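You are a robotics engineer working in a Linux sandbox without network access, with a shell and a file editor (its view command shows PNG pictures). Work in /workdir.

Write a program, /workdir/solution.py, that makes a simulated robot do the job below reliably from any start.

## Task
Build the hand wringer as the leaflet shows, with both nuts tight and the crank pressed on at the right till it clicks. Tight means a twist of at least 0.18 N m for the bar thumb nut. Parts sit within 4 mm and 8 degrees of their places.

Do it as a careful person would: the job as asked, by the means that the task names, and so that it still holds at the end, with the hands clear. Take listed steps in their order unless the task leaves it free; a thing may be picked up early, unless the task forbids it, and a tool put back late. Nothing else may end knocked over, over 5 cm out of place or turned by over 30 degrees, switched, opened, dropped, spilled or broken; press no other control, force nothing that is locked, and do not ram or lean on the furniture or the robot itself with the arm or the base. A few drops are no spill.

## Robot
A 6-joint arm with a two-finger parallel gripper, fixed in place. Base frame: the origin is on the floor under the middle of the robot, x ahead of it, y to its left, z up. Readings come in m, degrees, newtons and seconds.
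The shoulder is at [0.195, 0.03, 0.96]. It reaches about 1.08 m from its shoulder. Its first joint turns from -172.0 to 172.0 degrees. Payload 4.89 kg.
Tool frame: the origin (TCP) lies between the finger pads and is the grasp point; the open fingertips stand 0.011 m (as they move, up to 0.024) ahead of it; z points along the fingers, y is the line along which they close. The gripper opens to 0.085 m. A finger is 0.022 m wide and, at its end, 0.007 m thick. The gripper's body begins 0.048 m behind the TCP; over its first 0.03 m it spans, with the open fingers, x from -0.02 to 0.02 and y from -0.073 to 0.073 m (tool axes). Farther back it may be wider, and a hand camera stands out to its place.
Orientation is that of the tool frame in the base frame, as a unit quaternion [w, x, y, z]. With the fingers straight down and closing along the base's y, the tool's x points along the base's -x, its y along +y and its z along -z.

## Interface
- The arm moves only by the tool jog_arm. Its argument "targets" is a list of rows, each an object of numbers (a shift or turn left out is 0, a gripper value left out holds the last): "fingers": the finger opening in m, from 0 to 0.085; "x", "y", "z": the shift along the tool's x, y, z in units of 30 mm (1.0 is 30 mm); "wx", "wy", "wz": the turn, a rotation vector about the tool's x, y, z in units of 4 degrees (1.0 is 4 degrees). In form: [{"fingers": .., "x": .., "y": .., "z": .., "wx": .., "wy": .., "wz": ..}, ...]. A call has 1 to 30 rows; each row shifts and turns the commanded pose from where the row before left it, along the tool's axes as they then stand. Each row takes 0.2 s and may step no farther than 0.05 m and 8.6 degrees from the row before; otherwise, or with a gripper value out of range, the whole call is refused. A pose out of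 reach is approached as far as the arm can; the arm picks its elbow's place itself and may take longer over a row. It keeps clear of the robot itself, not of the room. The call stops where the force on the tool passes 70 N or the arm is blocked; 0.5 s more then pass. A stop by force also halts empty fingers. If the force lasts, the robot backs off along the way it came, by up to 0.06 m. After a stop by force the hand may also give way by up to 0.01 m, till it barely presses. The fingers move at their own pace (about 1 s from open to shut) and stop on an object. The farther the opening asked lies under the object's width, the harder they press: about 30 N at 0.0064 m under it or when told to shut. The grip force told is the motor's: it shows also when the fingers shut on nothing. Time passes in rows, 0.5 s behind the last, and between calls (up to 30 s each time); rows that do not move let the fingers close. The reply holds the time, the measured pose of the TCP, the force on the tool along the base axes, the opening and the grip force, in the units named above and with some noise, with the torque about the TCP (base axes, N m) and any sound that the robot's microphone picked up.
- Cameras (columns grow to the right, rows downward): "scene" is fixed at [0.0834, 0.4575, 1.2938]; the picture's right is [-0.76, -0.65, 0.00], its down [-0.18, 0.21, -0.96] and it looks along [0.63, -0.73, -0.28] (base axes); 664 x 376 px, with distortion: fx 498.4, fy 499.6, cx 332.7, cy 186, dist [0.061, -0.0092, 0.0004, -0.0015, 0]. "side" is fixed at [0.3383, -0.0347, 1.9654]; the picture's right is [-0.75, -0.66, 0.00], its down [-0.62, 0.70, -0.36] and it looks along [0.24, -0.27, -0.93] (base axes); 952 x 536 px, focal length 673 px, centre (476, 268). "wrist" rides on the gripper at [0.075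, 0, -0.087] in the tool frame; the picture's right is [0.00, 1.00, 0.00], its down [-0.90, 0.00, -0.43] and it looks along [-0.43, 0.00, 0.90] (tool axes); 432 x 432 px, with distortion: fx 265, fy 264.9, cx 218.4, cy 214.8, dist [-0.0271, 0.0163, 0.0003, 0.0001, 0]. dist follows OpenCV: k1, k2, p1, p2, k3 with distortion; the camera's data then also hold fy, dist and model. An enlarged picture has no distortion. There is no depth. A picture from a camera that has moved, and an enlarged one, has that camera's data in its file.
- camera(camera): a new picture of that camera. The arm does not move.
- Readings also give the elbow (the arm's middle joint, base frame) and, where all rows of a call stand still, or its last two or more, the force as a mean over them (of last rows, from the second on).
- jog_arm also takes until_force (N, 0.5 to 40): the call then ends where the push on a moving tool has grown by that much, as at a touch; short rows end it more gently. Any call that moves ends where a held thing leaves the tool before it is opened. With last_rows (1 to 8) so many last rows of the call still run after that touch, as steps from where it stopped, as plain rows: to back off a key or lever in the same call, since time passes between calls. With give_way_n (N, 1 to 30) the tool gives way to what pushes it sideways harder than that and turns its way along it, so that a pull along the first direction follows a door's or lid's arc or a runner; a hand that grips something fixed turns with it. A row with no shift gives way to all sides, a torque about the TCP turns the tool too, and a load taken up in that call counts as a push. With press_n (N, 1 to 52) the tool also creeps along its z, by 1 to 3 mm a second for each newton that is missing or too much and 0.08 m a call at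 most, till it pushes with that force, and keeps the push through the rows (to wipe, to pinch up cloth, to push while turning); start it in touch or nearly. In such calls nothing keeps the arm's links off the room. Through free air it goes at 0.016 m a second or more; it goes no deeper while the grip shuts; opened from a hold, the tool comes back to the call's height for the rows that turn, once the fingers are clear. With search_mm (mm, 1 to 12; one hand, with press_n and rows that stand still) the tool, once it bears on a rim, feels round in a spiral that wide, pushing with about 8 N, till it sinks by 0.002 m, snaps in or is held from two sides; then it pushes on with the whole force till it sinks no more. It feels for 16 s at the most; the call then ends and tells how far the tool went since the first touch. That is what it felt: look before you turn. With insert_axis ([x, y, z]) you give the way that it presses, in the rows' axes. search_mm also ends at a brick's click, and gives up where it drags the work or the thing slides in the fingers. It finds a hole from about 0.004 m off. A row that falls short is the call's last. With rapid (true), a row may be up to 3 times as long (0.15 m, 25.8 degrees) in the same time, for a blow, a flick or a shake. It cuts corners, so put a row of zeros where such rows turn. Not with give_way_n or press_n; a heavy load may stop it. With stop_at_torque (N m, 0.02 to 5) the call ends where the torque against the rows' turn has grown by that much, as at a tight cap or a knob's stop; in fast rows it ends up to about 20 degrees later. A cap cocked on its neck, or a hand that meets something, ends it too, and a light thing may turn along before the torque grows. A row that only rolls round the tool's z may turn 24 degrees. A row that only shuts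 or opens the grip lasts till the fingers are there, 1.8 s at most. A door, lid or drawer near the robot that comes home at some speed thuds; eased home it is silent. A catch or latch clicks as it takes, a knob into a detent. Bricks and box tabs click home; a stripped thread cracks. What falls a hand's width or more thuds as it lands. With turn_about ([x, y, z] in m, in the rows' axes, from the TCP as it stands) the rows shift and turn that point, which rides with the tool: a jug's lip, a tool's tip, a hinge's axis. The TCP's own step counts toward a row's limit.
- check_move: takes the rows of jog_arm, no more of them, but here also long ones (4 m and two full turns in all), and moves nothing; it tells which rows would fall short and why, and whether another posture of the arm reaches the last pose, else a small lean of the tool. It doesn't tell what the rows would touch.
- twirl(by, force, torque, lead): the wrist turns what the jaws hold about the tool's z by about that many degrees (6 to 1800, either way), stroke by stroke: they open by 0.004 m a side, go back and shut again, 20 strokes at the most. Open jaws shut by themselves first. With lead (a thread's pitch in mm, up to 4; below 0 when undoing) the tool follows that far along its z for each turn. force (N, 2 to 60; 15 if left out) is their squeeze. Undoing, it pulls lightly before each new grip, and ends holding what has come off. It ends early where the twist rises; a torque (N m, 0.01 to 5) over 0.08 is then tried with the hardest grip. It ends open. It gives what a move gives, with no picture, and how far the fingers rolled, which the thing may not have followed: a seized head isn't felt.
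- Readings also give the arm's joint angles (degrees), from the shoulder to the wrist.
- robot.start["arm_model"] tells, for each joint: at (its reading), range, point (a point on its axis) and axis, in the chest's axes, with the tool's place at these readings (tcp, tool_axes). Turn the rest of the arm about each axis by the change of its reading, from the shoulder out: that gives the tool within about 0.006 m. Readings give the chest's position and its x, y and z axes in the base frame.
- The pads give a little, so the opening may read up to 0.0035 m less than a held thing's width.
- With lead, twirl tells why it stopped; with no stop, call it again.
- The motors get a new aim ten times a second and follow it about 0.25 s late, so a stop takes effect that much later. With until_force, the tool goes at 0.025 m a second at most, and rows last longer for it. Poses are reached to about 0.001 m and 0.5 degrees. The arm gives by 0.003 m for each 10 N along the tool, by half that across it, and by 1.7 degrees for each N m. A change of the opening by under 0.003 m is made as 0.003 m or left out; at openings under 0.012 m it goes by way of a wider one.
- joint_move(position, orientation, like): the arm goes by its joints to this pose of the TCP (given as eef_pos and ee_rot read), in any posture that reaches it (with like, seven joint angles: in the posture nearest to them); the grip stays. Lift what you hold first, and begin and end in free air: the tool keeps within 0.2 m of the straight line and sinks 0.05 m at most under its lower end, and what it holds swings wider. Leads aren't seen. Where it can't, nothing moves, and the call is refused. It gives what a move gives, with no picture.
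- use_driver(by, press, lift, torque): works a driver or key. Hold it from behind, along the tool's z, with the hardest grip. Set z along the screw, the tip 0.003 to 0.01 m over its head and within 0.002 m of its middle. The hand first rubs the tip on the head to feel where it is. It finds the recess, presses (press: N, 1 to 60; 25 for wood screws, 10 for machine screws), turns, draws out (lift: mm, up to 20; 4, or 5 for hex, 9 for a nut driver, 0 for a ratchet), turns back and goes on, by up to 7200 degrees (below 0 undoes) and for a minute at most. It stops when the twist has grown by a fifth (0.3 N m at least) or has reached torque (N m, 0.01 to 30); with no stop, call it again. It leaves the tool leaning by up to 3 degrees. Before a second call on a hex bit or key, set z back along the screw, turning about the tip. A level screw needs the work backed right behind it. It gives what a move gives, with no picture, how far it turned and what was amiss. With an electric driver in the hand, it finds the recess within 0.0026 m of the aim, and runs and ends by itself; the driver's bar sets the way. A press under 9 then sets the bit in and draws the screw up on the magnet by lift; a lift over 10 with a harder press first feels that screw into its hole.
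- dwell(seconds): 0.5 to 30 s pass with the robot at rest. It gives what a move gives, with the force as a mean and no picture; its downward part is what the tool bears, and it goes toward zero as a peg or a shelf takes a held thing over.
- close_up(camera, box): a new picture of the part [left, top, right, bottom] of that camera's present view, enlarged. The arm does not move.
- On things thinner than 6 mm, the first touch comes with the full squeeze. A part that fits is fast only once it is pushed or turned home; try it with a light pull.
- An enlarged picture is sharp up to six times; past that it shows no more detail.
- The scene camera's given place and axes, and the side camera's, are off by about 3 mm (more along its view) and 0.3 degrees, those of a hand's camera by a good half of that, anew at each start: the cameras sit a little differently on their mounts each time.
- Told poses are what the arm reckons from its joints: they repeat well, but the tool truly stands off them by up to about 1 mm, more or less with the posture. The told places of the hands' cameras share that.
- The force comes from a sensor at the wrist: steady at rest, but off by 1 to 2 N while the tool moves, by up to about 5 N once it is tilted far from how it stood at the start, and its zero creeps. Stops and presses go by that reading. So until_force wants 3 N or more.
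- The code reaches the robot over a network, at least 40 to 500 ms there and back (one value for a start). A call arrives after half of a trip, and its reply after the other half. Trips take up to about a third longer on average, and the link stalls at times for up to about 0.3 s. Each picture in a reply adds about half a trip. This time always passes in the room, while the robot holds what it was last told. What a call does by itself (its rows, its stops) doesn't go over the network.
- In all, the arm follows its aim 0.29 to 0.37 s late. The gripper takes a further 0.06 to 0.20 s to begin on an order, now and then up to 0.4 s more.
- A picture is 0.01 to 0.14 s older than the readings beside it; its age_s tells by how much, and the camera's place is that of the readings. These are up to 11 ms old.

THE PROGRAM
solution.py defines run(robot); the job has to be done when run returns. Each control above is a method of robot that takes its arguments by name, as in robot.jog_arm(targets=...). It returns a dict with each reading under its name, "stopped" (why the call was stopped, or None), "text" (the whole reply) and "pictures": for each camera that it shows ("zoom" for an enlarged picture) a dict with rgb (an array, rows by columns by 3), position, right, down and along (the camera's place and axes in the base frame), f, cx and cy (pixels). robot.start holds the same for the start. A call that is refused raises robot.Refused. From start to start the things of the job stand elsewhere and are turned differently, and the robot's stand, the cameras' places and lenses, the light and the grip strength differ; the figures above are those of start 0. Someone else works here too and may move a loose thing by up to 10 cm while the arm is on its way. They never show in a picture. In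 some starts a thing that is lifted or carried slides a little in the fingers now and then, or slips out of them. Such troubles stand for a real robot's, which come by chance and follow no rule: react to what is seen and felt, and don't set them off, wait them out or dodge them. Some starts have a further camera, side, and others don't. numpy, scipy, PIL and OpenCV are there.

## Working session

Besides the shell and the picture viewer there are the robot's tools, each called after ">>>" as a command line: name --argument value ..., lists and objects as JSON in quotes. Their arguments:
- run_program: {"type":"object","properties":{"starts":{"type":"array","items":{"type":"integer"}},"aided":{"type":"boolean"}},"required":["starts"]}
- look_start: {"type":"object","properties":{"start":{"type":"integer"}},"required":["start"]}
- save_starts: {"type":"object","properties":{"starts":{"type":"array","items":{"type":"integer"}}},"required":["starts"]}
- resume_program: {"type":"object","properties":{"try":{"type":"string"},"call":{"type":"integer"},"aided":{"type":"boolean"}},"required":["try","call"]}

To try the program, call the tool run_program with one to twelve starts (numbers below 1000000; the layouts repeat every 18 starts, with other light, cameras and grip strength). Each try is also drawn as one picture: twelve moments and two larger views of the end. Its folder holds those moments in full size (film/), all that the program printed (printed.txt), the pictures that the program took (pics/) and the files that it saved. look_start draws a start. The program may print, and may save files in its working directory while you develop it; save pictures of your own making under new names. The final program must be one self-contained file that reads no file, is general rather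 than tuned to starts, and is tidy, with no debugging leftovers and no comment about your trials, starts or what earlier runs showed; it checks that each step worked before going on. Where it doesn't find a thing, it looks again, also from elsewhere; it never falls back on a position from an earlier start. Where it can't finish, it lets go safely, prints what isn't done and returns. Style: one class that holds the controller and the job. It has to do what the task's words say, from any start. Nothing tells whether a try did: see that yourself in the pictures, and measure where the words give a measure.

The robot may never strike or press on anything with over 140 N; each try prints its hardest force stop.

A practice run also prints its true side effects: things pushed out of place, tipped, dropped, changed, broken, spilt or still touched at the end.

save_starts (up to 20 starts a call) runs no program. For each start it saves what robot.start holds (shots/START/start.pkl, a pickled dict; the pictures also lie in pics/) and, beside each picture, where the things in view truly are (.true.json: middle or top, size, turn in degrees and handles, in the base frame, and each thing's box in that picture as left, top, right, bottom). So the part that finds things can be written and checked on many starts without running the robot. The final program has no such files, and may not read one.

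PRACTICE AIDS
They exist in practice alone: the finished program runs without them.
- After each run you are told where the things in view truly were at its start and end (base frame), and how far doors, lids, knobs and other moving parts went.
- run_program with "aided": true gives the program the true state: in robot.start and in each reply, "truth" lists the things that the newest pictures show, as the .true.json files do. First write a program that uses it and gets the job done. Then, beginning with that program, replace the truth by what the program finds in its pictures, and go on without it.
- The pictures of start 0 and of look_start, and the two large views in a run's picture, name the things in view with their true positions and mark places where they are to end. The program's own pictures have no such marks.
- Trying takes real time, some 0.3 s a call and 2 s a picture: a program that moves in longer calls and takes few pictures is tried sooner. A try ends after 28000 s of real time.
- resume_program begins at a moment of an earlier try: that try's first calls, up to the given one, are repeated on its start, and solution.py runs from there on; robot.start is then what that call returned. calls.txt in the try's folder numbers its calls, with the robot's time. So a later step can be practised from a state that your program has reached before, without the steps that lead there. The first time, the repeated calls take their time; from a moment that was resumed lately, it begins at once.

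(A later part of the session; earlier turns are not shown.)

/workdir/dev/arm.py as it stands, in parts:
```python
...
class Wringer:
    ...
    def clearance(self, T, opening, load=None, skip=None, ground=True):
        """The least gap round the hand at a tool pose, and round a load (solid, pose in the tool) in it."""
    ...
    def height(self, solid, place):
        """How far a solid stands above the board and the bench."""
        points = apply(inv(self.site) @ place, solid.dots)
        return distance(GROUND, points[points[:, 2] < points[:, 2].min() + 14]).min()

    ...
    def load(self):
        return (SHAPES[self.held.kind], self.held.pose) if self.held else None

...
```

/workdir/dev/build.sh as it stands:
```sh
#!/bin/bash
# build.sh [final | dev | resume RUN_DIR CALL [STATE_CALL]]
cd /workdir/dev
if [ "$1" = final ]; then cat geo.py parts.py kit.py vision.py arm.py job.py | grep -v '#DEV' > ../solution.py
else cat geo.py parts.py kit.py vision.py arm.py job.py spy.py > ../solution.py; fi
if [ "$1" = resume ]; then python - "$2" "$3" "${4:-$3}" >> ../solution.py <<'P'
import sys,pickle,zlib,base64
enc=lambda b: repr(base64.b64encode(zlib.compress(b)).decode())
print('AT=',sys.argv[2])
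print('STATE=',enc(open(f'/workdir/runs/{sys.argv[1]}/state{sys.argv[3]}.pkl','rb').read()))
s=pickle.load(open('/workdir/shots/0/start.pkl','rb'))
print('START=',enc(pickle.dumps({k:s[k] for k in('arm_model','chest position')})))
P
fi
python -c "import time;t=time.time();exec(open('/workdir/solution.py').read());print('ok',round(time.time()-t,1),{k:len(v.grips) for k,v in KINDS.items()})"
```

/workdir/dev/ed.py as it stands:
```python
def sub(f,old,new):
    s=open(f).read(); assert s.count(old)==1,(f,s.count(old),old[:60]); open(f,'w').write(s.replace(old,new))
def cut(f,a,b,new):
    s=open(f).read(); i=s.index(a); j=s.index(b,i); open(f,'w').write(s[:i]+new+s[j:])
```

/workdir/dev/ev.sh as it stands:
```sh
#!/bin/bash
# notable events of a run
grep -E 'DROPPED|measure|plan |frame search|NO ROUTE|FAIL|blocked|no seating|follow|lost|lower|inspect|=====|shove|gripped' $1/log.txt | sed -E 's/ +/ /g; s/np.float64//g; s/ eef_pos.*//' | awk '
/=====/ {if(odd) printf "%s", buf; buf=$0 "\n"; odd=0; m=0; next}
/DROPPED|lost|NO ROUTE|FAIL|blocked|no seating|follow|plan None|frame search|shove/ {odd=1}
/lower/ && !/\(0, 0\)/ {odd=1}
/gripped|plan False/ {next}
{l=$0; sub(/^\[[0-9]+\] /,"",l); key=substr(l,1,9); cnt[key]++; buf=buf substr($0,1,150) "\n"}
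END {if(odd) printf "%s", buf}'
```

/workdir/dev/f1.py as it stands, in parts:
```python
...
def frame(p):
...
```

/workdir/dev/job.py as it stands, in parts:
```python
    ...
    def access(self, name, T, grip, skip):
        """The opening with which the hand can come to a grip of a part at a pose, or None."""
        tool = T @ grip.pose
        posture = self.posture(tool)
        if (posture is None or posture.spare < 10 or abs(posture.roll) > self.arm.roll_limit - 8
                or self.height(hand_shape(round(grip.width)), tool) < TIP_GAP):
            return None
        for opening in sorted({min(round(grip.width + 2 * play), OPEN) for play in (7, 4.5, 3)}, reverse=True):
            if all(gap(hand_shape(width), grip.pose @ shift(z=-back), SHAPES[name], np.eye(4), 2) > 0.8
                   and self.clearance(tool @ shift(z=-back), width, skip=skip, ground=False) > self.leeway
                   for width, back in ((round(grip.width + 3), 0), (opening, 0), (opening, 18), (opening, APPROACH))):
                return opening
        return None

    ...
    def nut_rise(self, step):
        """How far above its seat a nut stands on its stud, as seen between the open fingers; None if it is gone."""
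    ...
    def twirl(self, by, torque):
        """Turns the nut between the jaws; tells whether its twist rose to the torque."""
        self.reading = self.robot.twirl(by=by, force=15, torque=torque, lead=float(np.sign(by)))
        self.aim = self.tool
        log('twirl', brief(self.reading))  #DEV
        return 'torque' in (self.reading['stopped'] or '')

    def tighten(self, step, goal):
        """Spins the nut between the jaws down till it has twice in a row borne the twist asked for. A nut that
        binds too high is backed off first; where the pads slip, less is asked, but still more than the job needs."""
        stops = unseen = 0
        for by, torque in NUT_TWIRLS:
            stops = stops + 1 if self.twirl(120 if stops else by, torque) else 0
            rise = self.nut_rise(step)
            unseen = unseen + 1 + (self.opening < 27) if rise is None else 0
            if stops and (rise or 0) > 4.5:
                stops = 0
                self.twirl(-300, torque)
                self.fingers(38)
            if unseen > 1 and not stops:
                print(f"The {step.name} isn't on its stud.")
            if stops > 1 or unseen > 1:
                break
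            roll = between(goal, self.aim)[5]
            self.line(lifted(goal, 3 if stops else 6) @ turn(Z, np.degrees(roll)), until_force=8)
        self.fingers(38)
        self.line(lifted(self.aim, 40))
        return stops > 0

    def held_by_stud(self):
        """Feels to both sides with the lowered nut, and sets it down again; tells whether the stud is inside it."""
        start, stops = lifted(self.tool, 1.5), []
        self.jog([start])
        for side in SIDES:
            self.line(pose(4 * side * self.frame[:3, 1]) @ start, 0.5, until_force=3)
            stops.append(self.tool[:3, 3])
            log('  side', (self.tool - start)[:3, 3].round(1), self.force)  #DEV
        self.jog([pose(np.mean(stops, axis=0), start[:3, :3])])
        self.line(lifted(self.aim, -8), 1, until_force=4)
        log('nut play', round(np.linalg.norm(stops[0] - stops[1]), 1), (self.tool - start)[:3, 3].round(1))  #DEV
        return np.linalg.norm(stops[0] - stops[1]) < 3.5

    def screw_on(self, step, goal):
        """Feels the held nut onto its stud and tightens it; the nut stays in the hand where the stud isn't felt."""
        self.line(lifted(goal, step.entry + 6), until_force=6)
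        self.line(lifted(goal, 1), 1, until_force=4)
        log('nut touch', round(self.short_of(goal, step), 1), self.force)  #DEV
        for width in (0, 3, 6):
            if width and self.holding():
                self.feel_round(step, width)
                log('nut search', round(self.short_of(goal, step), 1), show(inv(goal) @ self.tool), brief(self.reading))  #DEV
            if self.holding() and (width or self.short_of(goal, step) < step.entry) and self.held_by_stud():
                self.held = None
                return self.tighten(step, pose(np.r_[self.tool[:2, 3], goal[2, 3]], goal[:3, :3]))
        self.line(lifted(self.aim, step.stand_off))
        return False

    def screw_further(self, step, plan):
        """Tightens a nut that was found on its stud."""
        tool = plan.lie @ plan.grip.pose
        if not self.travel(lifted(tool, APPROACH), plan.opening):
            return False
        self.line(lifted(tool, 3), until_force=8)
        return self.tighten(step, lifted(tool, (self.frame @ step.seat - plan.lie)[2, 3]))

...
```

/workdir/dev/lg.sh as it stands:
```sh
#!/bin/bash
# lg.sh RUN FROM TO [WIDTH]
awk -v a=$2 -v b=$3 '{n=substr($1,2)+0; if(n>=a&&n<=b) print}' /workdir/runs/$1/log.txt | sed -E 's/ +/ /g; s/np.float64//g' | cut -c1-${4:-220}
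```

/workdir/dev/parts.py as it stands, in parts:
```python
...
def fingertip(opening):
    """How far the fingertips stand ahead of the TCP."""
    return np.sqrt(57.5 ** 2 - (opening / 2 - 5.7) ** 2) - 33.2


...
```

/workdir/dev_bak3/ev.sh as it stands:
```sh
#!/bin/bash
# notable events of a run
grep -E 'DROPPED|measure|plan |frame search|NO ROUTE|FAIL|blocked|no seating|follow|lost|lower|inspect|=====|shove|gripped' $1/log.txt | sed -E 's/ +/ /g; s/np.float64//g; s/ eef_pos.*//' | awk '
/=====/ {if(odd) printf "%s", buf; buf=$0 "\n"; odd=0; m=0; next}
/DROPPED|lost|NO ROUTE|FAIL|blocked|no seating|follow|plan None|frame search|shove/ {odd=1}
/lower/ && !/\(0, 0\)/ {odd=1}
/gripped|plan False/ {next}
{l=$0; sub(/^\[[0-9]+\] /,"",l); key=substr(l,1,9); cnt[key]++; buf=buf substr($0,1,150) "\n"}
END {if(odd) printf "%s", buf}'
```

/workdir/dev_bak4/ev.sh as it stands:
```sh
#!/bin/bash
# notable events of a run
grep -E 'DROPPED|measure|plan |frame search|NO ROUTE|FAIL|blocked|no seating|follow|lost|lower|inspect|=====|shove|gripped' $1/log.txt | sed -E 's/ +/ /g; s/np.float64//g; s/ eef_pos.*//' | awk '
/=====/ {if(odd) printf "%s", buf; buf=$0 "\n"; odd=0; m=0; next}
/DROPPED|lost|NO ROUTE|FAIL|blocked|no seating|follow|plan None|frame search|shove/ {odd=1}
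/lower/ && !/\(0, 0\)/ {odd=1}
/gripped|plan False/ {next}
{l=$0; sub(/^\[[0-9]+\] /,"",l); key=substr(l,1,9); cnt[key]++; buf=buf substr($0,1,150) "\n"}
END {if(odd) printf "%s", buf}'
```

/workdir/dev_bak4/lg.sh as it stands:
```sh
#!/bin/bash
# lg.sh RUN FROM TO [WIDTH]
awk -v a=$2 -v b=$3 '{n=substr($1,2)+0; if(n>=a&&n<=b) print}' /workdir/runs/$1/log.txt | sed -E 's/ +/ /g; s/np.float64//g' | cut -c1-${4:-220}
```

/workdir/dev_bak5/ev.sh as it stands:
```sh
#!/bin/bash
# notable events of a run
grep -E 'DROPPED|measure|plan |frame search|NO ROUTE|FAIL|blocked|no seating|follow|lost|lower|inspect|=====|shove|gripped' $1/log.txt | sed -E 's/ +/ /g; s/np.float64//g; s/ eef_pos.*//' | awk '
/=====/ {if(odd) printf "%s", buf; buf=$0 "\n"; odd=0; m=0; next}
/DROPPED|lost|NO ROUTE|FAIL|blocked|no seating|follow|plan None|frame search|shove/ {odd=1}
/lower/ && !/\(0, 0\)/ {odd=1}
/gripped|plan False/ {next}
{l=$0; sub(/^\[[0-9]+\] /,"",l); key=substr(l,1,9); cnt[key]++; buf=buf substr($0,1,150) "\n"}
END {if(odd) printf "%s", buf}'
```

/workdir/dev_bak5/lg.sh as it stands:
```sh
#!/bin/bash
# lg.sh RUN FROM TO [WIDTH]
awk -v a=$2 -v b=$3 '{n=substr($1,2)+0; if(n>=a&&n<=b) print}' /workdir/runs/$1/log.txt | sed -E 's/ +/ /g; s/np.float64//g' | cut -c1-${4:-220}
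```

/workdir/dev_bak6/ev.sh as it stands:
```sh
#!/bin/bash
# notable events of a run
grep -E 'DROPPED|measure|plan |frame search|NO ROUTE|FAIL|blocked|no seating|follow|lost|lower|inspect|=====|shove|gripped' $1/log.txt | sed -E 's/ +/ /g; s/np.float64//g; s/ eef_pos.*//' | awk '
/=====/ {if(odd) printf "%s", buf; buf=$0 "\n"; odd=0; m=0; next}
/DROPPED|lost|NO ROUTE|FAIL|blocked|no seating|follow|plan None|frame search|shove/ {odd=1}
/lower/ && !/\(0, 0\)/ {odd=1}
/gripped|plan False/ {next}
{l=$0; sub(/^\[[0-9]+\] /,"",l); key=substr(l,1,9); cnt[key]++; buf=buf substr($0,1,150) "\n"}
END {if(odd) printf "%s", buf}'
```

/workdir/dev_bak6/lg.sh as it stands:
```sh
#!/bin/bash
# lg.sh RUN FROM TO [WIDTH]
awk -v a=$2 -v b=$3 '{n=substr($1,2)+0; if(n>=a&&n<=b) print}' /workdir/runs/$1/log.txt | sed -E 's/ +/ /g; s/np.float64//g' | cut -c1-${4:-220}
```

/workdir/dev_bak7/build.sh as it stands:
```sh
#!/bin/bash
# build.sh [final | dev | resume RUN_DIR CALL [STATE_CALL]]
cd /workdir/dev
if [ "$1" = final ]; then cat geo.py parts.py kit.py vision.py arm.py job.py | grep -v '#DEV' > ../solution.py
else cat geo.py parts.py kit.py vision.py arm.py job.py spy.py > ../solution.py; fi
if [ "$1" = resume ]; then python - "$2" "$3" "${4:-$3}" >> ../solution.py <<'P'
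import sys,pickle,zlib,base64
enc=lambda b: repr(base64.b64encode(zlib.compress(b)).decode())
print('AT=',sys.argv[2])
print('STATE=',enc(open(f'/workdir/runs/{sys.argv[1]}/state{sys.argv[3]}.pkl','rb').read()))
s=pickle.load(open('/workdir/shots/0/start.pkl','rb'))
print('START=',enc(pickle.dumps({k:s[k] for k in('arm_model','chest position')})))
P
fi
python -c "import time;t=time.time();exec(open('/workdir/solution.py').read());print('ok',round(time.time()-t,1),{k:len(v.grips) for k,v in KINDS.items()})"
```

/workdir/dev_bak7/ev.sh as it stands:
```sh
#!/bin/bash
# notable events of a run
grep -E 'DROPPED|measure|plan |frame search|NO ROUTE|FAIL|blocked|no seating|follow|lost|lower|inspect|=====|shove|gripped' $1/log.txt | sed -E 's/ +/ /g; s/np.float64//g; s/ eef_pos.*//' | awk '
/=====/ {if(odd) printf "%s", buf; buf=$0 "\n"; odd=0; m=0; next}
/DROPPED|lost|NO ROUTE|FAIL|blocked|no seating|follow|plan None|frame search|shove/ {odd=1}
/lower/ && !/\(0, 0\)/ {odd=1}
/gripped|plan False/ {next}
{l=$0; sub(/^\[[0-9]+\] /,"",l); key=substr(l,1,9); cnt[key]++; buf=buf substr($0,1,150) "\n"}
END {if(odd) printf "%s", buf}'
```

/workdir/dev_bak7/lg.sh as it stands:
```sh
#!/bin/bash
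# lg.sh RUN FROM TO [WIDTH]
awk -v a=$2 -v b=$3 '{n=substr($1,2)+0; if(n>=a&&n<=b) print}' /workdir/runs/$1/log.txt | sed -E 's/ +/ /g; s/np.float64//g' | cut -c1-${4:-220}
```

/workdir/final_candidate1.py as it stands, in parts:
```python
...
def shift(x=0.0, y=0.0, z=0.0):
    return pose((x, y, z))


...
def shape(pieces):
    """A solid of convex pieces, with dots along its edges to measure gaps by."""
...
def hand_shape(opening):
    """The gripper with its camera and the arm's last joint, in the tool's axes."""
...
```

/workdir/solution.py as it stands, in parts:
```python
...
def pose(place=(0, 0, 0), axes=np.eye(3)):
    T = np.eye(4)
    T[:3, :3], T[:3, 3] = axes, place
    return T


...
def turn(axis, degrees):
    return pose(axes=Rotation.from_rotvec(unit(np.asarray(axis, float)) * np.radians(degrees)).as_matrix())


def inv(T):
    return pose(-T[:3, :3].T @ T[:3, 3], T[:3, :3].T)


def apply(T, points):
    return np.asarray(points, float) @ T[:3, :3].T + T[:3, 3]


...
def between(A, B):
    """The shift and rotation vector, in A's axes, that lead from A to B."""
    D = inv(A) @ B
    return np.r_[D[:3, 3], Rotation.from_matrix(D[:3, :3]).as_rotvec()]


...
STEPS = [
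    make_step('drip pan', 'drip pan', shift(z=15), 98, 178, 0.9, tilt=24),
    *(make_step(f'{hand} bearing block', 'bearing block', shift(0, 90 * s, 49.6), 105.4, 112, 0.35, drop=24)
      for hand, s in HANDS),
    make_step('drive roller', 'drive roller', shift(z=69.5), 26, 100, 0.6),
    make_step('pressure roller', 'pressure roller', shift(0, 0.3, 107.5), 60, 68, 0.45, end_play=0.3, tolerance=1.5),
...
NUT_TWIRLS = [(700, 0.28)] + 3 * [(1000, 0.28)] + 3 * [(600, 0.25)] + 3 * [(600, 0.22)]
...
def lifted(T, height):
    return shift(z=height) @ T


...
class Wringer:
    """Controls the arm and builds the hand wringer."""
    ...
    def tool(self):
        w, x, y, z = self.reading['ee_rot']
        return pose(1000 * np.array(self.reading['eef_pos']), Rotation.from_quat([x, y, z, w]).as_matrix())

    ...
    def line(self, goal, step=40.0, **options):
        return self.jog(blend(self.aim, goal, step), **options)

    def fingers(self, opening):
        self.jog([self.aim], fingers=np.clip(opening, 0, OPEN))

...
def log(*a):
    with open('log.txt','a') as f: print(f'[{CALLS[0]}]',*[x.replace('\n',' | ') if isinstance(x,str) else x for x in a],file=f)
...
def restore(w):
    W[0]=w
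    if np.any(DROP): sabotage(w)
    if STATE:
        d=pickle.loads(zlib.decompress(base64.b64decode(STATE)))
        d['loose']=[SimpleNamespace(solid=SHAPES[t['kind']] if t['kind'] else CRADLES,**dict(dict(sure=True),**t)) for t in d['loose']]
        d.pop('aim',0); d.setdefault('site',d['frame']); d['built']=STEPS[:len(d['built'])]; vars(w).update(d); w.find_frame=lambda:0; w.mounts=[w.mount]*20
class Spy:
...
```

```bash
cd /workdir/dev; cat > /tmp/e.py <<'E'
from ed import *
cut('job.py','''    def tighten(self, step, goal):''','''    def held_by_stud(''','''    def tighten(self, step):
        """Spins the nut between the jaws down till it has twice in a row borne the twist asked for. A nut that
        binds too high is backed off first; where the pads slip, less is asked, but still more than the job needs."""
        rim = apply(self.frame @ step.seat, -3.2 * Z)[2]
        goal = pose(np.r_[self.tool[:2, 3], rim + fingertip(25.5)], self.aim[:3, :3])
        stops = unseen = 0
        for by, torque in NUT_TWIRLS:
            stops = stops + 1 if self.twirl(120 if stops else by, torque) else 0
            missed = self.opening < 27
            if missed:
                self.fingers(38)
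            rise = self.nut_rise(step)
            unseen = unseen + 1 + missed if rise is None else 0
            if stops and (rise or 0) > 4.5:
                stops = 0
                self.twirl(-300, torque)
                self.fingers(38)
            if unseen > 1 and not stops:
                print(f"The {step.name} isn't on its stud.")
            if stops > 1 or unseen > 1:
                break
            roll = between(goal, self.aim)[5]
            self.line(lifted(goal, np.clip(rise or 3, 1, 4)) @ turn(Z, np.degrees(roll)), until_force=8)
        self.fingers(38)
        self.line(lifted(self.aim, 40))
        return stops > 0

''')
sub('job.py','''return self.tighten(step, pose(np.r_[self.tool[:2, 3], goal[2, 3]], goal[:3, :3]))''','''return self.tighten(step)''')
sub('job.py','''return self.tighten(step, lifted(tool, (self.frame @ step.seat - plan.lie)[2, 3]))''','''return self.tighten(step)''')
sub('job.py','''        start, stops = lifted(self.tool, 1.5), []
''','''        start, stops = lifted(self.tool, 1.5), []
''')
sub('job.py','''        log('nut play', round(np.linalg.norm(stops[0] - stops[1]), 1), (self.tool - start)[:3, 3].round(1))  #DEV
        return np.linalg.norm(stops[0] - stops[1]) < 3.5
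''','''        log('nut play', round((stops[0] - stops[1]) @ across, 1), (self.tool - start)[:3, 3].round(1))  #DEV
        return (stops[0] - stops[1]) @ across < 3
''')
sub('job.py','''        start, stops = lifted(self.tool, 1.5), []
''','''        start, across, stops = lifted(self.tool, 1.5), self.frame[:3, 1], []
''')
sub('job.py','''pose(4 * side * self.frame[:3, 1]) @ start''','''pose(4 * side * across) @ start''')
E
PYTHONPATH=. python /tmp/e.py; grep -A3 "def fingertip" parts.py; ./build.sh resume 036_start209 378 364; cat >> ../solution.py <<'E'

def run(robot):
    w=Wringer(Spy(robot)); restore(w)
    step=STEPS[9]
    goal=lifted(w.tool,-8)
    w.held=SimpleNamespace(kind='thumb nut',pose=inv(goal)@w.frame@step.seat,width=w.opening,edges=0.6,origin=None)
    w.line(lifted(w.aim,20))
    print(w.screw_on(step,goal), fingertip(25.5))
E
```

```text
def fingertip(opening):
    """How far the fingertips stand ahead of the TCP."""
    return np.sqrt(57.5 ** 2 - (opening / 2 - 5.7) ** 2) - 33.2

ok 1.7 {'pressure roller': 260, 'drive roller': 260, 'top bar': 756, 'drip pan': 616, 'crank': 5536, 'pressure block': 3772, 'bearing block': 3764, 'thumb nut': 3960}
```

>>> resume_program --try "runs/033_start209" --call 378

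```text
start 209: the program ran to its end; ended at 1049 s after 30 calls; force stops 0; side effects: none; picture: runs/038_start209/film.png
truly, at the start (base frame, m): drip pan middle [0.495, -0.25, 0.901], turned -87.0 degrees; bearing block middle [0.451, -0.14, 0.905], turned 85.0 degrees; pressure block middle [0.63, -0.09, 0.909], turned -95.0 degrees; bearing block middle [0.559, -0.074, 0.905], turned 46.0 degrees; pressure block middle [0.7, -0.09, 0.909], turned -5.0 degrees; drive roller middle [0.59, 0.07, 0.915], turned -90.0 degrees; pressure roller middle [0.59, -0.01, 0.915], turned -90.0 degrees; top bar middle [0.544, -0.695, 0.903], turned -142.0 degrees; bar thumb nut middle [0.599, -0.54, 0.899], turned 135.0 degrees; bar thumb nut middle [0.659, -0.511, 0.899], turned 87.0 degrees; wringer crank middle [0.476, -0.482, 0.903], turned 47.0 degrees
truly, at the end (base frame, m): drip pan middle [0.65, -0.25, 0.916], turned -90.0 degrees; bearing block middle [0.651, -0.16, 0.955], turned 90.0 degrees; pressure block middle [0.65, -0.34, 1.029], turned -90.0 degrees; pressure block middle [0.65, -0.16, 1.028], turned 90.0 degrees; drive roller middle [0.651, -0.262, 0.962], turned 180.0 degrees; pressure roller middle [0.65, -0.25, 0.999], turned -180.0 degrees; top bar middle [0.651, -0.251, 1.06], turned -90.0 degrees; bar thumb nut middle [0.673, -0.34, 1.065], turned 111.0 degrees; bar thumb nut middle [0.627, -0.16, 1.065], turned 106.0 degrees; wringer crank middle [0.476, -0.483, 0.903], turned 46.0 degrees; wringer frame middle [0.65, -0.25, 0.98], turned -90.0 degrees; hand wringer work board middle [0.59, -0.28, 0.896], turned -90.0 degrees; hand wringer leaflet middle [0.85, -0.07, 1.013], turned -90.0 degrees; counter zero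 key middle [0.992, -0.488, 0.913], slid to -0.0 (shut 0.0, open 0.003); ink pad middle [1.028, -0.288, 0.888], turned -90.0 degrees; token counter switch middle [0.985, -0.523, 0.909], turned to -0.0 degrees (shut 0.0, open 40.0)
truly, parts that move: counter zero key slides from 0 (shut) to 3 (open) mm: -0 at the start, -0 to -0 on the way, -0 at the end; token counter switch turns from 0 (shut) to 40 (open) degrees: -0 at the start, -0 to -0 on the way, -0 at the end
True 23.86616773535787
```

```bash
cd /workdir; sed -e 's/moment[^|]*| //; s/ft_force[^|]*| //; s/finger_force[^|]*| //' runs/038_start209/log.txt | grep -v '!! ' | cut -c1-200 | tail -12; for d in runs/036_*; do dev/ev.sh $d | cut -c1-150; done
```

```text
[390] nut search 2.9 (-3.4 -0.2 -2.8 / -0.1 -0.3 0.1) eef_pos: [0.672, -0.3388, 1.0919] | mean force: [-1.2, 0.19, 7.73] | opening: 0.0244 | the tool went since the first touch: [0.0031, -0.0024, -0.0
[392]   side [ 0.   0.  -1.5] [-1.2 -0.7 -2.3]
[393]   side [ 0.5 -0.7  0.6] [-0.8  0.9  0.4]
[395] nut play 0.7 [ 0.4 -0.5 -1.4]
[396] twirl eef_pos: [0.6717, -0.3389, 1.0906] | mean force: [-1.08, -0.31, 0.7] | opening: 0.0377 | fingers rolled: 700.0 | strokes: 5
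[397] nut 0.59 (0.2 0.1 5.4 / -0.1 0.2 -0.0)
[399] twirl eef_pos: [0.6728, -0.3391, 1.0885] | mean force: [-1.13, -0.51, 0.43] | opening: 0.0377 | fingers rolled: 900.0 | strokes: 6
[400] nut 0.59 (0.2 0.1 2.7 / -0.2 0.2 0.0)
[402] twirl eef_pos: [0.6731, -0.3397, 1.0874] | mean force: [-0.63, -0.38, 0.76] | opening: 0.0377 | fingers rolled: 586.0 | strokes: 6 | stopped: the twist at the wrist rose to the torque asked for
[403] nut 0.65 (-0.3 0.4 1.5 / -0.2 -0.2 -0.0)
[405] twirl eef_pos: [0.6724, -0.3391, 1.0876] | mean force: [-0.47, -0.53, 0.6] | opening: 0.0368 | fingers rolled: 0.0 | strokes: 2 | stopped: the twist at the wrist rose to the torque asked for
[406] nut 0.66 (-0.4 0.4 1.6 / -0.2 -0.3 -0.0)
[394] ===== right thumb nut 843.5
[400] measure thumb nut 3 0.75 0.68 (61.5 -404.3 8.2 / 0.7 0.4 4.1) 1.3
[400] plan True 851.9
[410] !! jog_arm
[410] lost
[428] measure thumb nut 3 0.76 0.68 (42.1 -380.2 8.3 / 0.4 0.4 -5.1) 1.4
[428] plan True 890.3
[436] lost
[454] measure thumb nut 3 0.75 0.68 (42.3 -379.9 8.0 / 0.3 0.5 -2.7) 1.1
[454] plan True 926.6
[474] measure thumb nut 3 0.75 0.68 (-139.3 -70.3 8.1 / -0.0 0.1 0.9) 1.3
[514] inspect right thumb nut 3 0.56 493 (-0.1 -0.2 0.5 / -0.1 -0.1 -0.0) 0.6
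[15] ===== drip pan 23.9
[33] measure drip pan 3 0.72 0.71 (-154.7 -0.4 -1.7 / 0.1 0.6 -176.8) -2.4
[56] lower drip pan (0, 0) drop 0 short 5.6 [-0.7 -0.6 -0.7] (-1.1 -0.1 5.6 / 0.0 0.5 -180.0)
[60] lower drip pan (0, 0.7) drop 0 short 0.7 [-0.5 0.8 0.7] (0.7 -0.2 0.7 / 0.4 0.4 -180.0)
[68] inspect drip pan 3 0.66 797 (-0.2 -0.6 -0.0 / -0.3 0.1 -0.1) 0.6
[412] ===== crank 1029.5
[418] measure crank 3 0.8 0.84 (-207.0 -231.8 12.0 / 33.3 -80.8 38.1) 0.0
[418] plan True 1039.6
[426] !! jog_arm
[426] lost
[444] measure crank 3 0.8 0.84 (-205.4 -234.1 12.0 / 33.0 -80.8 38.0) -0.0
[444] plan True 1080.5
[454] !! jog_arm
[454] lost
[472] measure crank 3 0.79 0.84 (-191.4 -244.0 12.0 / 28.4 -82.1 33.0) 0.1
[472] plan True 1122.7
[492] measure crank 3 0.78 0.87 (-139.0 -266.9 0.0 / 0.4 127.3 -126.9) -0.1
[517] inspect crank 3 0.85 461 (0.9 -0.5 -0.3 / -0.1 -0.2 -0.2) 1.0
[353] ===== right thumb nut 780.2
[359] measure thumb nut 3 0.72 0.7 (115.7 -301.3 -3.5 / 0.3 -0.3 7.8) 1.6
[359] plan True 789.4
[364] blocked (0.9 -0.2 -7.0 / 0.1 0.0 0.1) [0.7 0. 1.1]
[371] measure thumb nut 3 0.72 0.69 (115.6 -301.3 -3.2 / -0.1 -0.1 2.7) 1.9
[371] plan True 809.4
[381] !! jog_arm
[381] lost
[399] measure thumb nut 3 0.75 0.69 (51.1 -304.8 7.4 / -0.1 0.9 4.4) 0.5
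[437] inspect right thumb nut 3 0.6 475 (0.1 -0.0 0.6 / -0.3 -0.2 -0.0) 0.7
[15] ===== drip pan 21.2
[33] measure drip pan 3 0.71 0.68 (-164.9 17.3 -1.5 / 0.2 -0.3 161.1) -2.0
[43] no seating
[43] no seating
[44] !! jog_arm
[44] lost
[52] follow frame [0.84, 0.82] (0.0 0.5 -0.2 / -0.0 -0.0 0.0)
[70] measure drip pan 3 0.71 0.7 (-167.7 14.9 -1.3 / 2.7 -0.5 159.9) -3.0
[97] lower drip pan (0, 0) drop 0 short 5.4 [ 0.3 -0.3 -0.7] (-0.5 -1.1 5.5 / 1.2 0.4 -0.1)
[101] lower drip pan (0, 0.7) drop 0 short 2.4 [ 0.6 -0.9 -1.5] (0.7 0.1 2.4 / 0.8 -0.1 -0.1)
[109] inspect drip pan 3 0.65 813 (-0.1 -0.0 -0.1 / 0.1 0.2 0.1) 0.5
```

```bash
cd /workdir; dev/lg.sh 036_start209 418 427 330; dev/lg.sh 036_start209 444 455 330;  dev/lg.sh 036_start209 472 486 200; echo; dev/lg.sh 036_start208 400 411 330; dev/lg.sh 036_start208 428 437 330; dev/lg.sh 036_start208 454 470 200; echo; dev/lg.sh 036_start304 371 382 330
```

```text
[418] measure crank 3 0.8 0.84 (-207.0 -231.8 12.0 / 33.3 -80.8 38.1) 0.0
[418] plan True 1039.6
[421] last look 0.9 222 (-0.5 -0.7 -0.1 / 0.3 0.8 0.4) grip (19.2 -51.0 -48.0 / -84.9 -35.2 35.2) 32
[424] gripped 18.1 [ 0.7 -0.5 0.2]
[424] missed (-0.3 0.0 -0.4 / 0.0 0.0 0.0)
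[426] !! jog_arm eef_pos: [0.5139, -0.4808, 0.9584] | ft_force: [0.5, 1.1, -0.1] | moment: [-0.01, 0.04, 0.14] | opening: 0.0 | finger_force: 25.7 | stopped in row 1: the held thing left the tool; the commanded pose is now the measured one
[426] lost eef_pos: [0.5139, -0.4808, 0.9584] | ft_force: [0.5, 1.1, -0.1] | moment: [-0.01, 0.04, 0.14] | opening: 0.0 | finger_force: 25.7 | stopped in row 1: the held thing left the tool; the commanded pose is now the measured one
[444] measure crank 3 0.8 0.84 (-205.4 -234.1 12.0 / 33.0 -80.8 38.0) -0.0
[444] plan True 1080.5
[447] last look 0.78 213 (-0.4 -0.6 -0.0 / 0.1 0.4 0.1) grip (20.7 -44.5 -48.0 / -80.9 -46.7 46.7) 32
[450] gripped 18.1 [0.1 0. 0.6]
[450] missed (-0.5 0.0 -0.6 / 0.0 0.0 0.0)
[453] held [0.08, 0.34, 0.23, 0.25, 0.22] 153 (-8.3 -18.9 -0.5 / -3.2 10.0 31.3) 15.3
[454] !! jog_arm eef_pos: [0.51, -0.4788, 0.9599] | ft_force: [0.2, 0.5, 0.2] | moment: [0.01, -0.01, 0.04] | opening: 0.0 | finger_force: 29.1 | stopped in row 1: the held thing left the tool; the commanded pose is now the measured one
[454] lost eef_pos: [0.51, -0.4788, 0.9599] | ft_force: [0.2, 0.5, 0.2] | moment: [0.01, -0.01, 0.04] | opening: 0.0 | finger_force: 29.1 | stopped in row 1: the held thing left the tool; the commanded pose is now the measured one
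[472] measure crank 3 0.79 0.84 (-191.4 -244.0 12.0 / 28.4 -82.1 33.0) 0.1
[472] plan True 1122.7
[475] last look 0.79 213 (-0.4 -0.4 -0.3 / 0.0 0.4 0.1) grip (20.7 -44.5 -48.0 / -80.9 -46.7 46.7) 32
[478] gripped 18.1 [0.1 0.3 0.2]
[478] missed (-0.7 0.0 0.3 / 0.0 0.0 0.0)
[481] held [0.87, 0.87, 0.86, 0.86, 0.86] 176 (0.1 -0.4 0.1 / -0.1 -0.1 -0.6) 18.1
[484] put down (0.3 0.5 0.3 / -0.0 -0.0 0.1) [-1.5 -1.5 2.4]

[400] measure thumb nut 3 0.75 0.68 (61.5 -404.3 8.2 / 0.7 0.4 4.1) 1.3
[400] plan True 851.9
[403] last look 0.71 161 (0.8 -0.0 0.4 / -0.0 0.2 -0.1) grip (11.7 0.0 20.5 / 178.5 0.0 -23.5) 40
[406] gripped 24.8 [ 1.3 -0.4 -0.8]
[406] missed (-0.4 0.0 0.7 / 0.0 0.0 0.0)
[409] held [0.7, 0.67, 0.7, 0.66, 0.69] 101 (0.4 -0.0 -0.2 / -0.0 0.5 -0.0) 24.8
[409] nut in hand [-6.24 0.04 24.06]
[410] !! jog_arm eef_pos: [0.6115, -0.6754, 1.0519] | ft_force: [1.3, -0.7, -0.8] | moment: [0.07, 0.19, -0.03] | opening: 0.0 | finger_force: 22.3 | stopped in row 5: the held thing left the tool; the commanded pose is now the measured one
[410] lost eef_pos: [0.6115, -0.6754, 1.0519] | ft_force: [1.3, -0.7, -0.8] | moment: [0.07, 0.19, -0.03] | opening: 0.0 | finger_force: 22.3 | stopped in row 5: the held thing left the tool; the commanded pose is now the measured one
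[428] measure thumb nut 3 0.76 0.68 (42.1 -380.2 8.3 / 0.4 0.4 -5.1) 1.4
[428] plan True 890.3
[431] last look 0.69 159 (0.8 0.5 0.4 / -0.0 0.1 0.0) grip (4.0 0.0 20.5 / 178.5 0.0 -23.5) 40
[434] gripped 24.5 [ 0.6 -0.5 -0.6]
[434] missed (0.3 0.0 0.4 / 0.0 0.0 0.0)
[436] lost eef_pos: [0.6397, -0.728, 0.9579] | ft_force: [1.2, -0.6, -0.8] | moment: [0.06, 0.18, -0.03] | opening: 0.0195 | finger_force: 1.3
[454] measure thumb nut 3 0.75 0.68 (42.3 -379.9 8.0 / 0.3 0.5 -2.7) 1.1
[454] plan True 926.6
[457] last look 0.61 160 (-0.6 0.5 0.5 / 0.0 -0.1 0.0) grip (4.0 0.0 20.5 / -0.0 -165.0 -0.0) 40
[460] gripped 24.8 [ 0.7 -0.5 -0.3]
[460] missed (-0.5 0.0 0.1 / 0.0 0.0 0.0)
[463] held [0.6, 0.33, 0.34, 0.39, 0.5] 130 (-0.5 0.0 0.9 / 0.0 0.2 -0.0) 24.8
[463] nut in hand [-2.050e+00 2.000e-02 2.136e+01]
[466] put down (-0.5 0.3 -1.1 / -0.2 0.3 0.0) [0.2 1.5 0. ]

[371] measure thumb nut 3 0.72 0.69 (115.6 -301.3 -3.2 / -0.1 -0.1 2.7) 1.9
[371] plan True 809.4
[374] last look 0.69 172 (1.5 -0.3 0.3 / -0.0 0.2 -0.0) grip (-1.5 0.0 18.9 / 180.0 0.0 0.0) 40
[377] gripped 24.4 [0.2 0.3 0.5]
[377] missed (-0.4 0.0 0.3 / 0.0 0.0 0.0)
[380] held [0.65, 0.57, 0.52, 0.51, 0.59] 112 (1.2 -0.1 0.1 / 0.0 0.0 -0.0) 24.4
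[380] nut in hand [ 1.19 0.07 20.6 ]
[381] !! jog_arm eef_pos: [0.5531, -0.6585, 0.9451] | ft_force: [0.3, 0.3, 0.1] | moment: [-0.02, 0.03, 0.0] | opening: 0.0 | finger_force: 29.8 | stopped in row 7: the held thing left the tool; the commanded pose is now the measured one
[381] lost eef_pos: [0.5531, -0.6585, 0.9451] | ft_force: [0.3, 0.3, 0.1] | moment: [-0.02, 0.03, 0.0] | opening: 0.0 | finger_force: 29.8 | stopped in row 7: the held thing left the tool; the commanded pose is now the measured one
```

```bash
cd /workdir/dev; export OMP_NUM_THREADS=1; cat k2.py | head -30; ./build.sh >/dev/null; (time python k2.py > /tmp/k2_old.txt) 2>&1 | grep real; cat > /tmp/e.py <<'E'
from ed import *
sub('job.py','''                   and self.clearance(tool @ shift(z=-back), width, skip=skip, ground=False) > self.leeway
''','''                   and self.clearance(tool @ shift(z=-back), width, skip=skip, ground=False) > self.leeway
                   and self.height(hand_shape(width), tool @ shift(z=-back)) > self.leeway - 1.5
''')
E
PYTHONPATH=. python /tmp/e.py; ./build.sh >/dev/null; (time python k2.py > /tmp/k2_new.txt) 2>&1 | grep real; wc -l /tmp/k2_*.txt; tail -3 /tmp/k2_new.txt | cut -c1-300
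```

```text
from r1 import *
import glob,re
out={}
runs=sorted(glob.glob('../runs/029_*')+glob.glob('../runs/030_*')+glob.glob('../runs/023_start5[1237]'))
for run in runs[int(sys.argv[2])::2]:
    for f in sorted(glob.glob(run+'/state*.pkl'),key=lambda f:int(re.findall(r'state(\d+)',f)[0])):
        w=world(f); st=STEPS[len(w.built)]
        th=[t for t in w.loose if t.kind==st.kind]
        if not th:
            if st.kind!='drip pan': continue
            l=[l for l in open(run+'/log.txt') if 'measure drip pan' in l][0]
            th=[w.note_loose('drip pan',w.frame@P(re.findall(r'\((.*)\)',l)[0]))]
        t=th[0]; t.pose=w.levelled(t.kind,lifted(t.pose,-min(0,w.height(t.solid,t.pose))))
        p=w.grip_plan(st,t)
        d=None
        if p:
            d=show(p.grip.pose)+(' detour' if p.target is not None else '')
            if p.target is not None:
                t.pose=p.target; p=w.grip_plan(st,t); d+=show(p.grip.pose) if p else 'NONE'
            if p and p.target is None:
                s=w.seatings[id(p.grip)]; way=w.frame[:3,:3]@st.way
                d+=' spare %d c%.2f'%(min(w.posture(pose(way*o)@s.seat@p.grip.pose).spare for o in (0,st.stand_off+20)),p.grip.cost)
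        out[run.split('/')[-1],st.name]=d
pickle.dump(out,open(f'k2_{sys.argv[1]}{sys.argv[2]}.pkl','wb'))
real	0m1.808s
real	0m1.818s
0 /tmp/k2_new.txt
0 /tmp/k2_old.txt
0 total
```

```bash
cd /workdir/dev; export OMP_NUM_THREADS=1; cat r1.py | head -8; (python k2.py new 0 & python k2.py new 1; wait); cp job.py /tmp/job_new.py; grep -v "self.leeway - 1.5" /tmp/job_new.py > job.py; ./build.sh >/dev/null; (python k2.py old 0 & python k2.py old 1; wait); cp /tmp/job_new.py job.py; ./build.sh; python - <<'E'
import pickle
L=lambda n:{**pickle.load(open(f'k2_{n}0.pkl','rb')),**pickle.load(open(f'k2_{n}1.pkl','rb'))}
a,b=L('old'),L('new'); print(len(a),sum(v is None for v in a.values()),sum(v is None for v in b.values()))
for k in a:
    if a[k]!=b[k]: print(k,'\n  ',a[k],'\n  ',b[k])
E
```

```text
from data import *
globals().update(boot('geo','parts','kit','vision','arm','job','spy'))
start=pickle.load(open('../shots/0/start.pkl','rb'))
def world(f):
    w=Wringer(SimpleNamespace(start=start)); d=pickle.load(open(f,'rb'))
    d['loose']=[SimpleNamespace(solid=SHAPES[t['kind']] if t['kind'] else CRADLES,**t) for t in d['loose']]
    d['built']=STEPS[:len(d['built'])]; vars(w).update(d); return w
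def P(s):
ok 1.3 {'pressure roller': 260, 'drive roller': 260, 'top bar': 756, 'drip pan': 616, 'crank': 5536, 'pressure block': 3772, 'bearing block': 3764, 'thumb nut': 3960}
198 0 0
('030_start122', 'right thumb nut') 
   (16.9 0.0 0.0 / -0.0 -90.0 -0.0) detour(15.9 0.0 16.1 / -0.0 -120.0 -0.0) 
   (16.9 0.0 1.5 / -0.0 -90.0 -0.0) detour(15.9 0.0 16.1 / -0.0 -120.0 -0.0)
```

>>> save_starts --starts '[1000,1001,1002,1003,1004,1005,1006,1007,1008,1009,1010,1011,1012,1013,1014,1015,1016,1017,1018,1019]'

```text
shots/1000: start.pkl, pics/000_scene.true.json, pics/000_wrist.true.json, pics/000_side.true.json
shots/1001: start.pkl, pics/000_scene.true.json, pics/000_wrist.true.json, pics/000_side.true.json
shots/1002: start.pkl, pics/000_scene.true.json, pics/000_wrist.true.json, pics/000_side.true.json
shots/1003: start.pkl, pics/000_scene.true.json, pics/000_wrist.true.json, pics/000_side.true.json
shots/1004: start.pkl, pics/000_scene.true.json, pics/000_wrist.true.json, pics/000_side.true.json
shots/1005: start.pkl, pics/000_scene.true.json, pics/000_wrist.true.json, pics/000_side.true.json
shots/1006: start.pkl, pics/000_scene.true.json, pics/000_wrist.true.json, pics/000_side.true.json
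shots/1007: start.pkl, pics/000_scene.true.json, pics/000_wrist.true.json, pics/000_side.true.json
shots/1008: start.pkl, pics/000_scene.true.json, pics/000_wrist.true.json, pics/000_side.true.json
shots/1009: start.pkl, pics/000_scene.true.json, pics/000_wrist.true.json, pics/000_side.true.json
shots/1010: start.pkl, pics/000_scene.true.json, pics/000_wrist.true.json, pics/000_side.true.json
shots/1011: start.pkl, pics/000_scene.true.json, pics/000_wrist.true.json, pics/000_side.true.json
shots/1012: start.pkl, pics/000_scene.true.json, pics/000_wrist.true.json, pics/000_side.true.json
shots/1013: start.pkl, pics/000_scene.true.json, pics/000_wrist.true.json, pics/000_side.true.json
shots/1014: start.pkl, pics/000_scene.true.json, pics/000_wrist.true.json, pics/000_side.true.json
shots/1015: start.pkl, pics/000_scene.true.json, pics/000_wrist.true.json, pics/000_side.true.json
shots/1016: start.pkl, pics/000_scene.true.json, pics/000_wrist.true.json, pics/000_side.true.json
shots/1017: start.pkl, pics/000_scene.true.json, pics/000_wrist.true.json, pics/000_side.true.json
shots/1018: start.pkl, pics/000_scene.true.json, pics/000_wrist.true.json, pics/000_side.true.json
shots/1019: start.pkl, pics/000_scene.true.json, pics/000_wrist.true.json, pics/000_side.true.json
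```

>>> save_starts --starts '[1020,1021,1022,1023,1024,1025,1026,1027,1028,1029,1030,1031,1032,1033,1034,1035,1036,1037,1038,1039]'

```text
shots/1020: start.pkl, pics/000_scene.true.json, pics/000_wrist.true.json, pics/000_side.true.json
shots/1021: start.pkl, pics/000_scene.true.json, pics/000_wrist.true.json, pics/000_side.true.json
shots/1022: start.pkl, pics/000_scene.true.json, pics/000_wrist.true.json, pics/000_side.true.json
shots/1023: start.pkl, pics/000_scene.true.json, pics/000_wrist.true.json, pics/000_side.true.json
shots/1024: start.pkl, pics/000_scene.true.json, pics/000_wrist.true.json, pics/000_side.true.json
shots/1025: start.pkl, pics/000_scene.true.json, pics/000_wrist.true.json, pics/000_side.true.json
shots/1026: start.pkl, pics/000_scene.true.json, pics/000_wrist.true.json, pics/000_side.true.json
shots/1027: start.pkl, pics/000_scene.true.json, pics/000_wrist.true.json, pics/000_side.true.json
shots/1028: start.pkl, pics/000_scene.true.json, pics/000_wrist.true.json, pics/000_side.true.json
shots/1029: start.pkl, pics/000_scene.true.json, pics/000_wrist.true.json, pics/000_side.true.json
shots/1030: start.pkl, pics/000_scene.true.json, pics/000_wrist.true.json, pics/000_side.true.json
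shots/1031: start.pkl, pics/000_scene.true.json, pics/000_wrist.true.json, pics/000_side.true.json
shots/1032: start.pkl, pics/000_scene.true.json, pics/000_wrist.true.json, pics/000_side.true.json
shots/1033: start.pkl, pics/000_scene.true.json, pics/000_wrist.true.json, pics/000_side.true.json
shots/1034: start.pkl, pics/000_scene.true.json, pics/000_wrist.true.json, pics/000_side.true.json
shots/1035: start.pkl, pics/000_scene.true.json, pics/000_wrist.true.json, pics/000_side.true.json
shots/1036: start.pkl, pics/000_scene.true.json, pics/000_wrist.true.json, pics/000_side.true.json
shots/1037: start.pkl, pics/000_scene.true.json, pics/000_wrist.true.json, pics/000_side.true.json
shots/1038: start.pkl, pics/000_scene.true.json, pics/000_wrist.true.json, pics/000_side.true.json
shots/1039: start.pkl, pics/000_scene.true.json, pics/000_wrist.true.json, pics/000_side.true.json
```

>>> save_starts --starts '[1040,1041,1042,1043,1044,1045,1046,1047,1048,1049,1050,1051,1052,1053,1054,1055,1056,1057,1058,1059]'

```text
shots/1040: start.pkl, pics/000_scene.true.json, pics/000_wrist.true.json, pics/000_side.true.json
shots/1041: start.pkl, pics/000_scene.true.json, pics/000_wrist.true.json, pics/000_side.true.json
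shots/1042: start.pkl, pics/000_scene.true.json, pics/000_wrist.true.json, pics/000_side.true.json
shots/1043: start.pkl, pics/000_scene.true.json, pics/000_wrist.true.json, pics/000_side.true.json
shots/1044: start.pkl, pics/000_scene.true.json, pics/000_wrist.true.json, pics/000_side.true.json
shots/1045: start.pkl, pics/000_scene.true.json, pics/000_wrist.true.json, pics/000_side.true.json
shots/1046: start.pkl, pics/000_scene.true.json, pics/000_wrist.true.json, pics/000_side.true.json
shots/1047: start.pkl, pics/000_scene.true.json, pics/000_wrist.true.json, pics/000_side.true.json
shots/1048: start.pkl, pics/000_scene.true.json, pics/000_wrist.true.json, pics/000_side.true.json
shots/1049: start.pkl, pics/000_scene.true.json, pics/000_wrist.true.json, pics/000_side.true.json
shots/1050: start.pkl, pics/000_scene.true.json, pics/000_wrist.true.json, pics/000_side.true.json
shots/1051: start.pkl, pics/000_scene.true.json, pics/000_wrist.true.json, pics/000_side.true.json
shots/1052: start.pkl, pics/000_scene.true.json, pics/000_wrist.true.json, pics/000_side.true.json
shots/1053: start.pkl, pics/000_scene.true.json, pics/000_wrist.true.json, pics/000_side.true.json
shots/1054: start.pkl, pics/000_scene.true.json, pics/000_wrist.true.json, pics/000_side.true.json
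shots/1055: start.pkl, pics/000_scene.true.json, pics/000_wrist.true.json, pics/000_side.true.json
shots/1056: start.pkl, pics/000_scene.true.json, pics/000_wrist.true.json, pics/000_side.true.json
shots/1057: start.pkl, pics/000_scene.true.json, pics/000_wrist.true.json, pics/000_side.true.json
shots/1058: start.pkl, pics/000_scene.true.json, pics/000_wrist.true.json, pics/000_side.true.json
shots/1059: start.pkl, pics/000_scene.true.json, pics/000_wrist.true.json, pics/000_side.true.json
```

```bash
cd /workdir; cat > dev/q2.py <<'E'
import pickle,glob,numpy as np,cv2
rows=[]
for d in sorted(glob.glob('/workdir/shots/*'),key=lambda s:int(s.split('/')[-1])):
    st=pickle.load(open(d+'/start.pkl','rb')); n=int(d.split('/')[-1])
    p=np.array(st['eef_pos']); w=st['pictures']['wrist']; rgb=np.asarray(w['rgb']).astype(float)
    g=rgb.mean(2); noise=np.median(np.abs(g-cv2.medianBlur(g.astype(np.float32),5)))
    m=np.median(rgb[:260].reshape(-1,3),0)
    rows.append([n,np.degrees(np.arctan2(p[1],p[0]-.06)),1000*np.hypot(p[0]-.06,p[1]),1000*p[2],abs(st['ee_rot'][2]),*(1000*np.array(st['chest position'])),1000*st['chest axes'][0][1],w['f'],rgb.shape[0],rgb.shape[1],m.mean(),100*m[0]/m[2],100*m[1]/(m[0]+m[2])*2,np.mean(np.abs(g-cv2.GaussianBlur(g,(0,0),1))[:260].clip(0,4)),1000*st['opening']])
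R=np.array(rows); names='n heading radius z q cx cy cz yaw f h w bright r/b g noise open'.split()
for i,k in enumerate(names[1:],1):
    o=np.argsort(R[:,i]); print(f'{k:8}',[(int(R[j,0]),round(float(R[j,i]),1)) for j in [*o[:3],*o[-3:]]])
E
python dev/q2.py
```

```text
heading  [(208, -84.4), (1012, -84.3), (10, -81.9), (209, 21.5), (1026, 21.6), (1019, 24.4)]
radius   [(1029, 378.8), (1040, 385.8), (1019, 396.5), (1010, 549.0), (1030, 556.8), (13, 559.5)]
z        [(1005, 1159.0), (16, 1161.5), (1010, 1163.5), (226, 1259.5), (1046, 1264.8), (1031, 1265.3)]
q        [(0, 1.0), (1, 1.0), (2, 1.0), (1057, 1.0), (1058, 1.0), (1059, 1.0)]
cx       [(8, -0.2), (209, -0.2), (1012, -0.2), (1039, 0.2), (1040, 0.2), (1010, 0.3)]
cy       [(8, -0.2), (1003, -0.2), (1031, -0.2), (1039, 0.2), (1028, 0.3), (1049, 0.3)]
cz       [(17, 959.8), (1039, 959.8), (1017, 959.8), (1023, 960.2), (1009, 960.2), (1043, 960.2)]
yaw      [(7, 0.0), (8, 0.0), (14, 0.0), (1056, 0.4), (1058, 0.4), (1059, 0.4)]
f        [(0, 265.0), (1, 265.0), (2, 265.0), (1057, 265.0), (1058, 265.0), (1059, 265.0)]
h        [(0, 432.0), (1, 432.0), (2, 432.0), (1057, 432.0), (1058, 432.0), (1059, 432.0)]
w        [(0, 432.0), (1, 432.0), (2, 432.0), (1057, 432.0), (1058, 432.0), (1059, 432.0)]
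bright   [(1042, 66.3), (0, 75.7), (1009, 79.0), (14, 154.0), (1018, 158.0), (1038, 169.7)]
r/b      [(1043, 91.1), (10, 97.8), (3, 99.1), (1054, 133.3), (1010, 134.3), (1044, 139.1)]
g        [(15, 98.7), (6, 100.8), (17, 100.8), (1015, 107.1), (1012, 107.6), (1, 108.2)]
noise    [(1007, 0.9), (1056, 0.9), (226, 1.0), (15, 1.7), (1014, 1.7), (1033, 1.8)]
open     [(244, 85.0), (1032, 85.0), (1039, 85.0), (1054, 85.3), (1056, 85.3), (1059, 85.3)]
```

```bash
cd /workdir; rm -rf dev_bak7; cp -r dev dev_bak7; df -h /workdir | tail -1
```

```text
/dev/vda        252G  5.7G   76G   7% /
```

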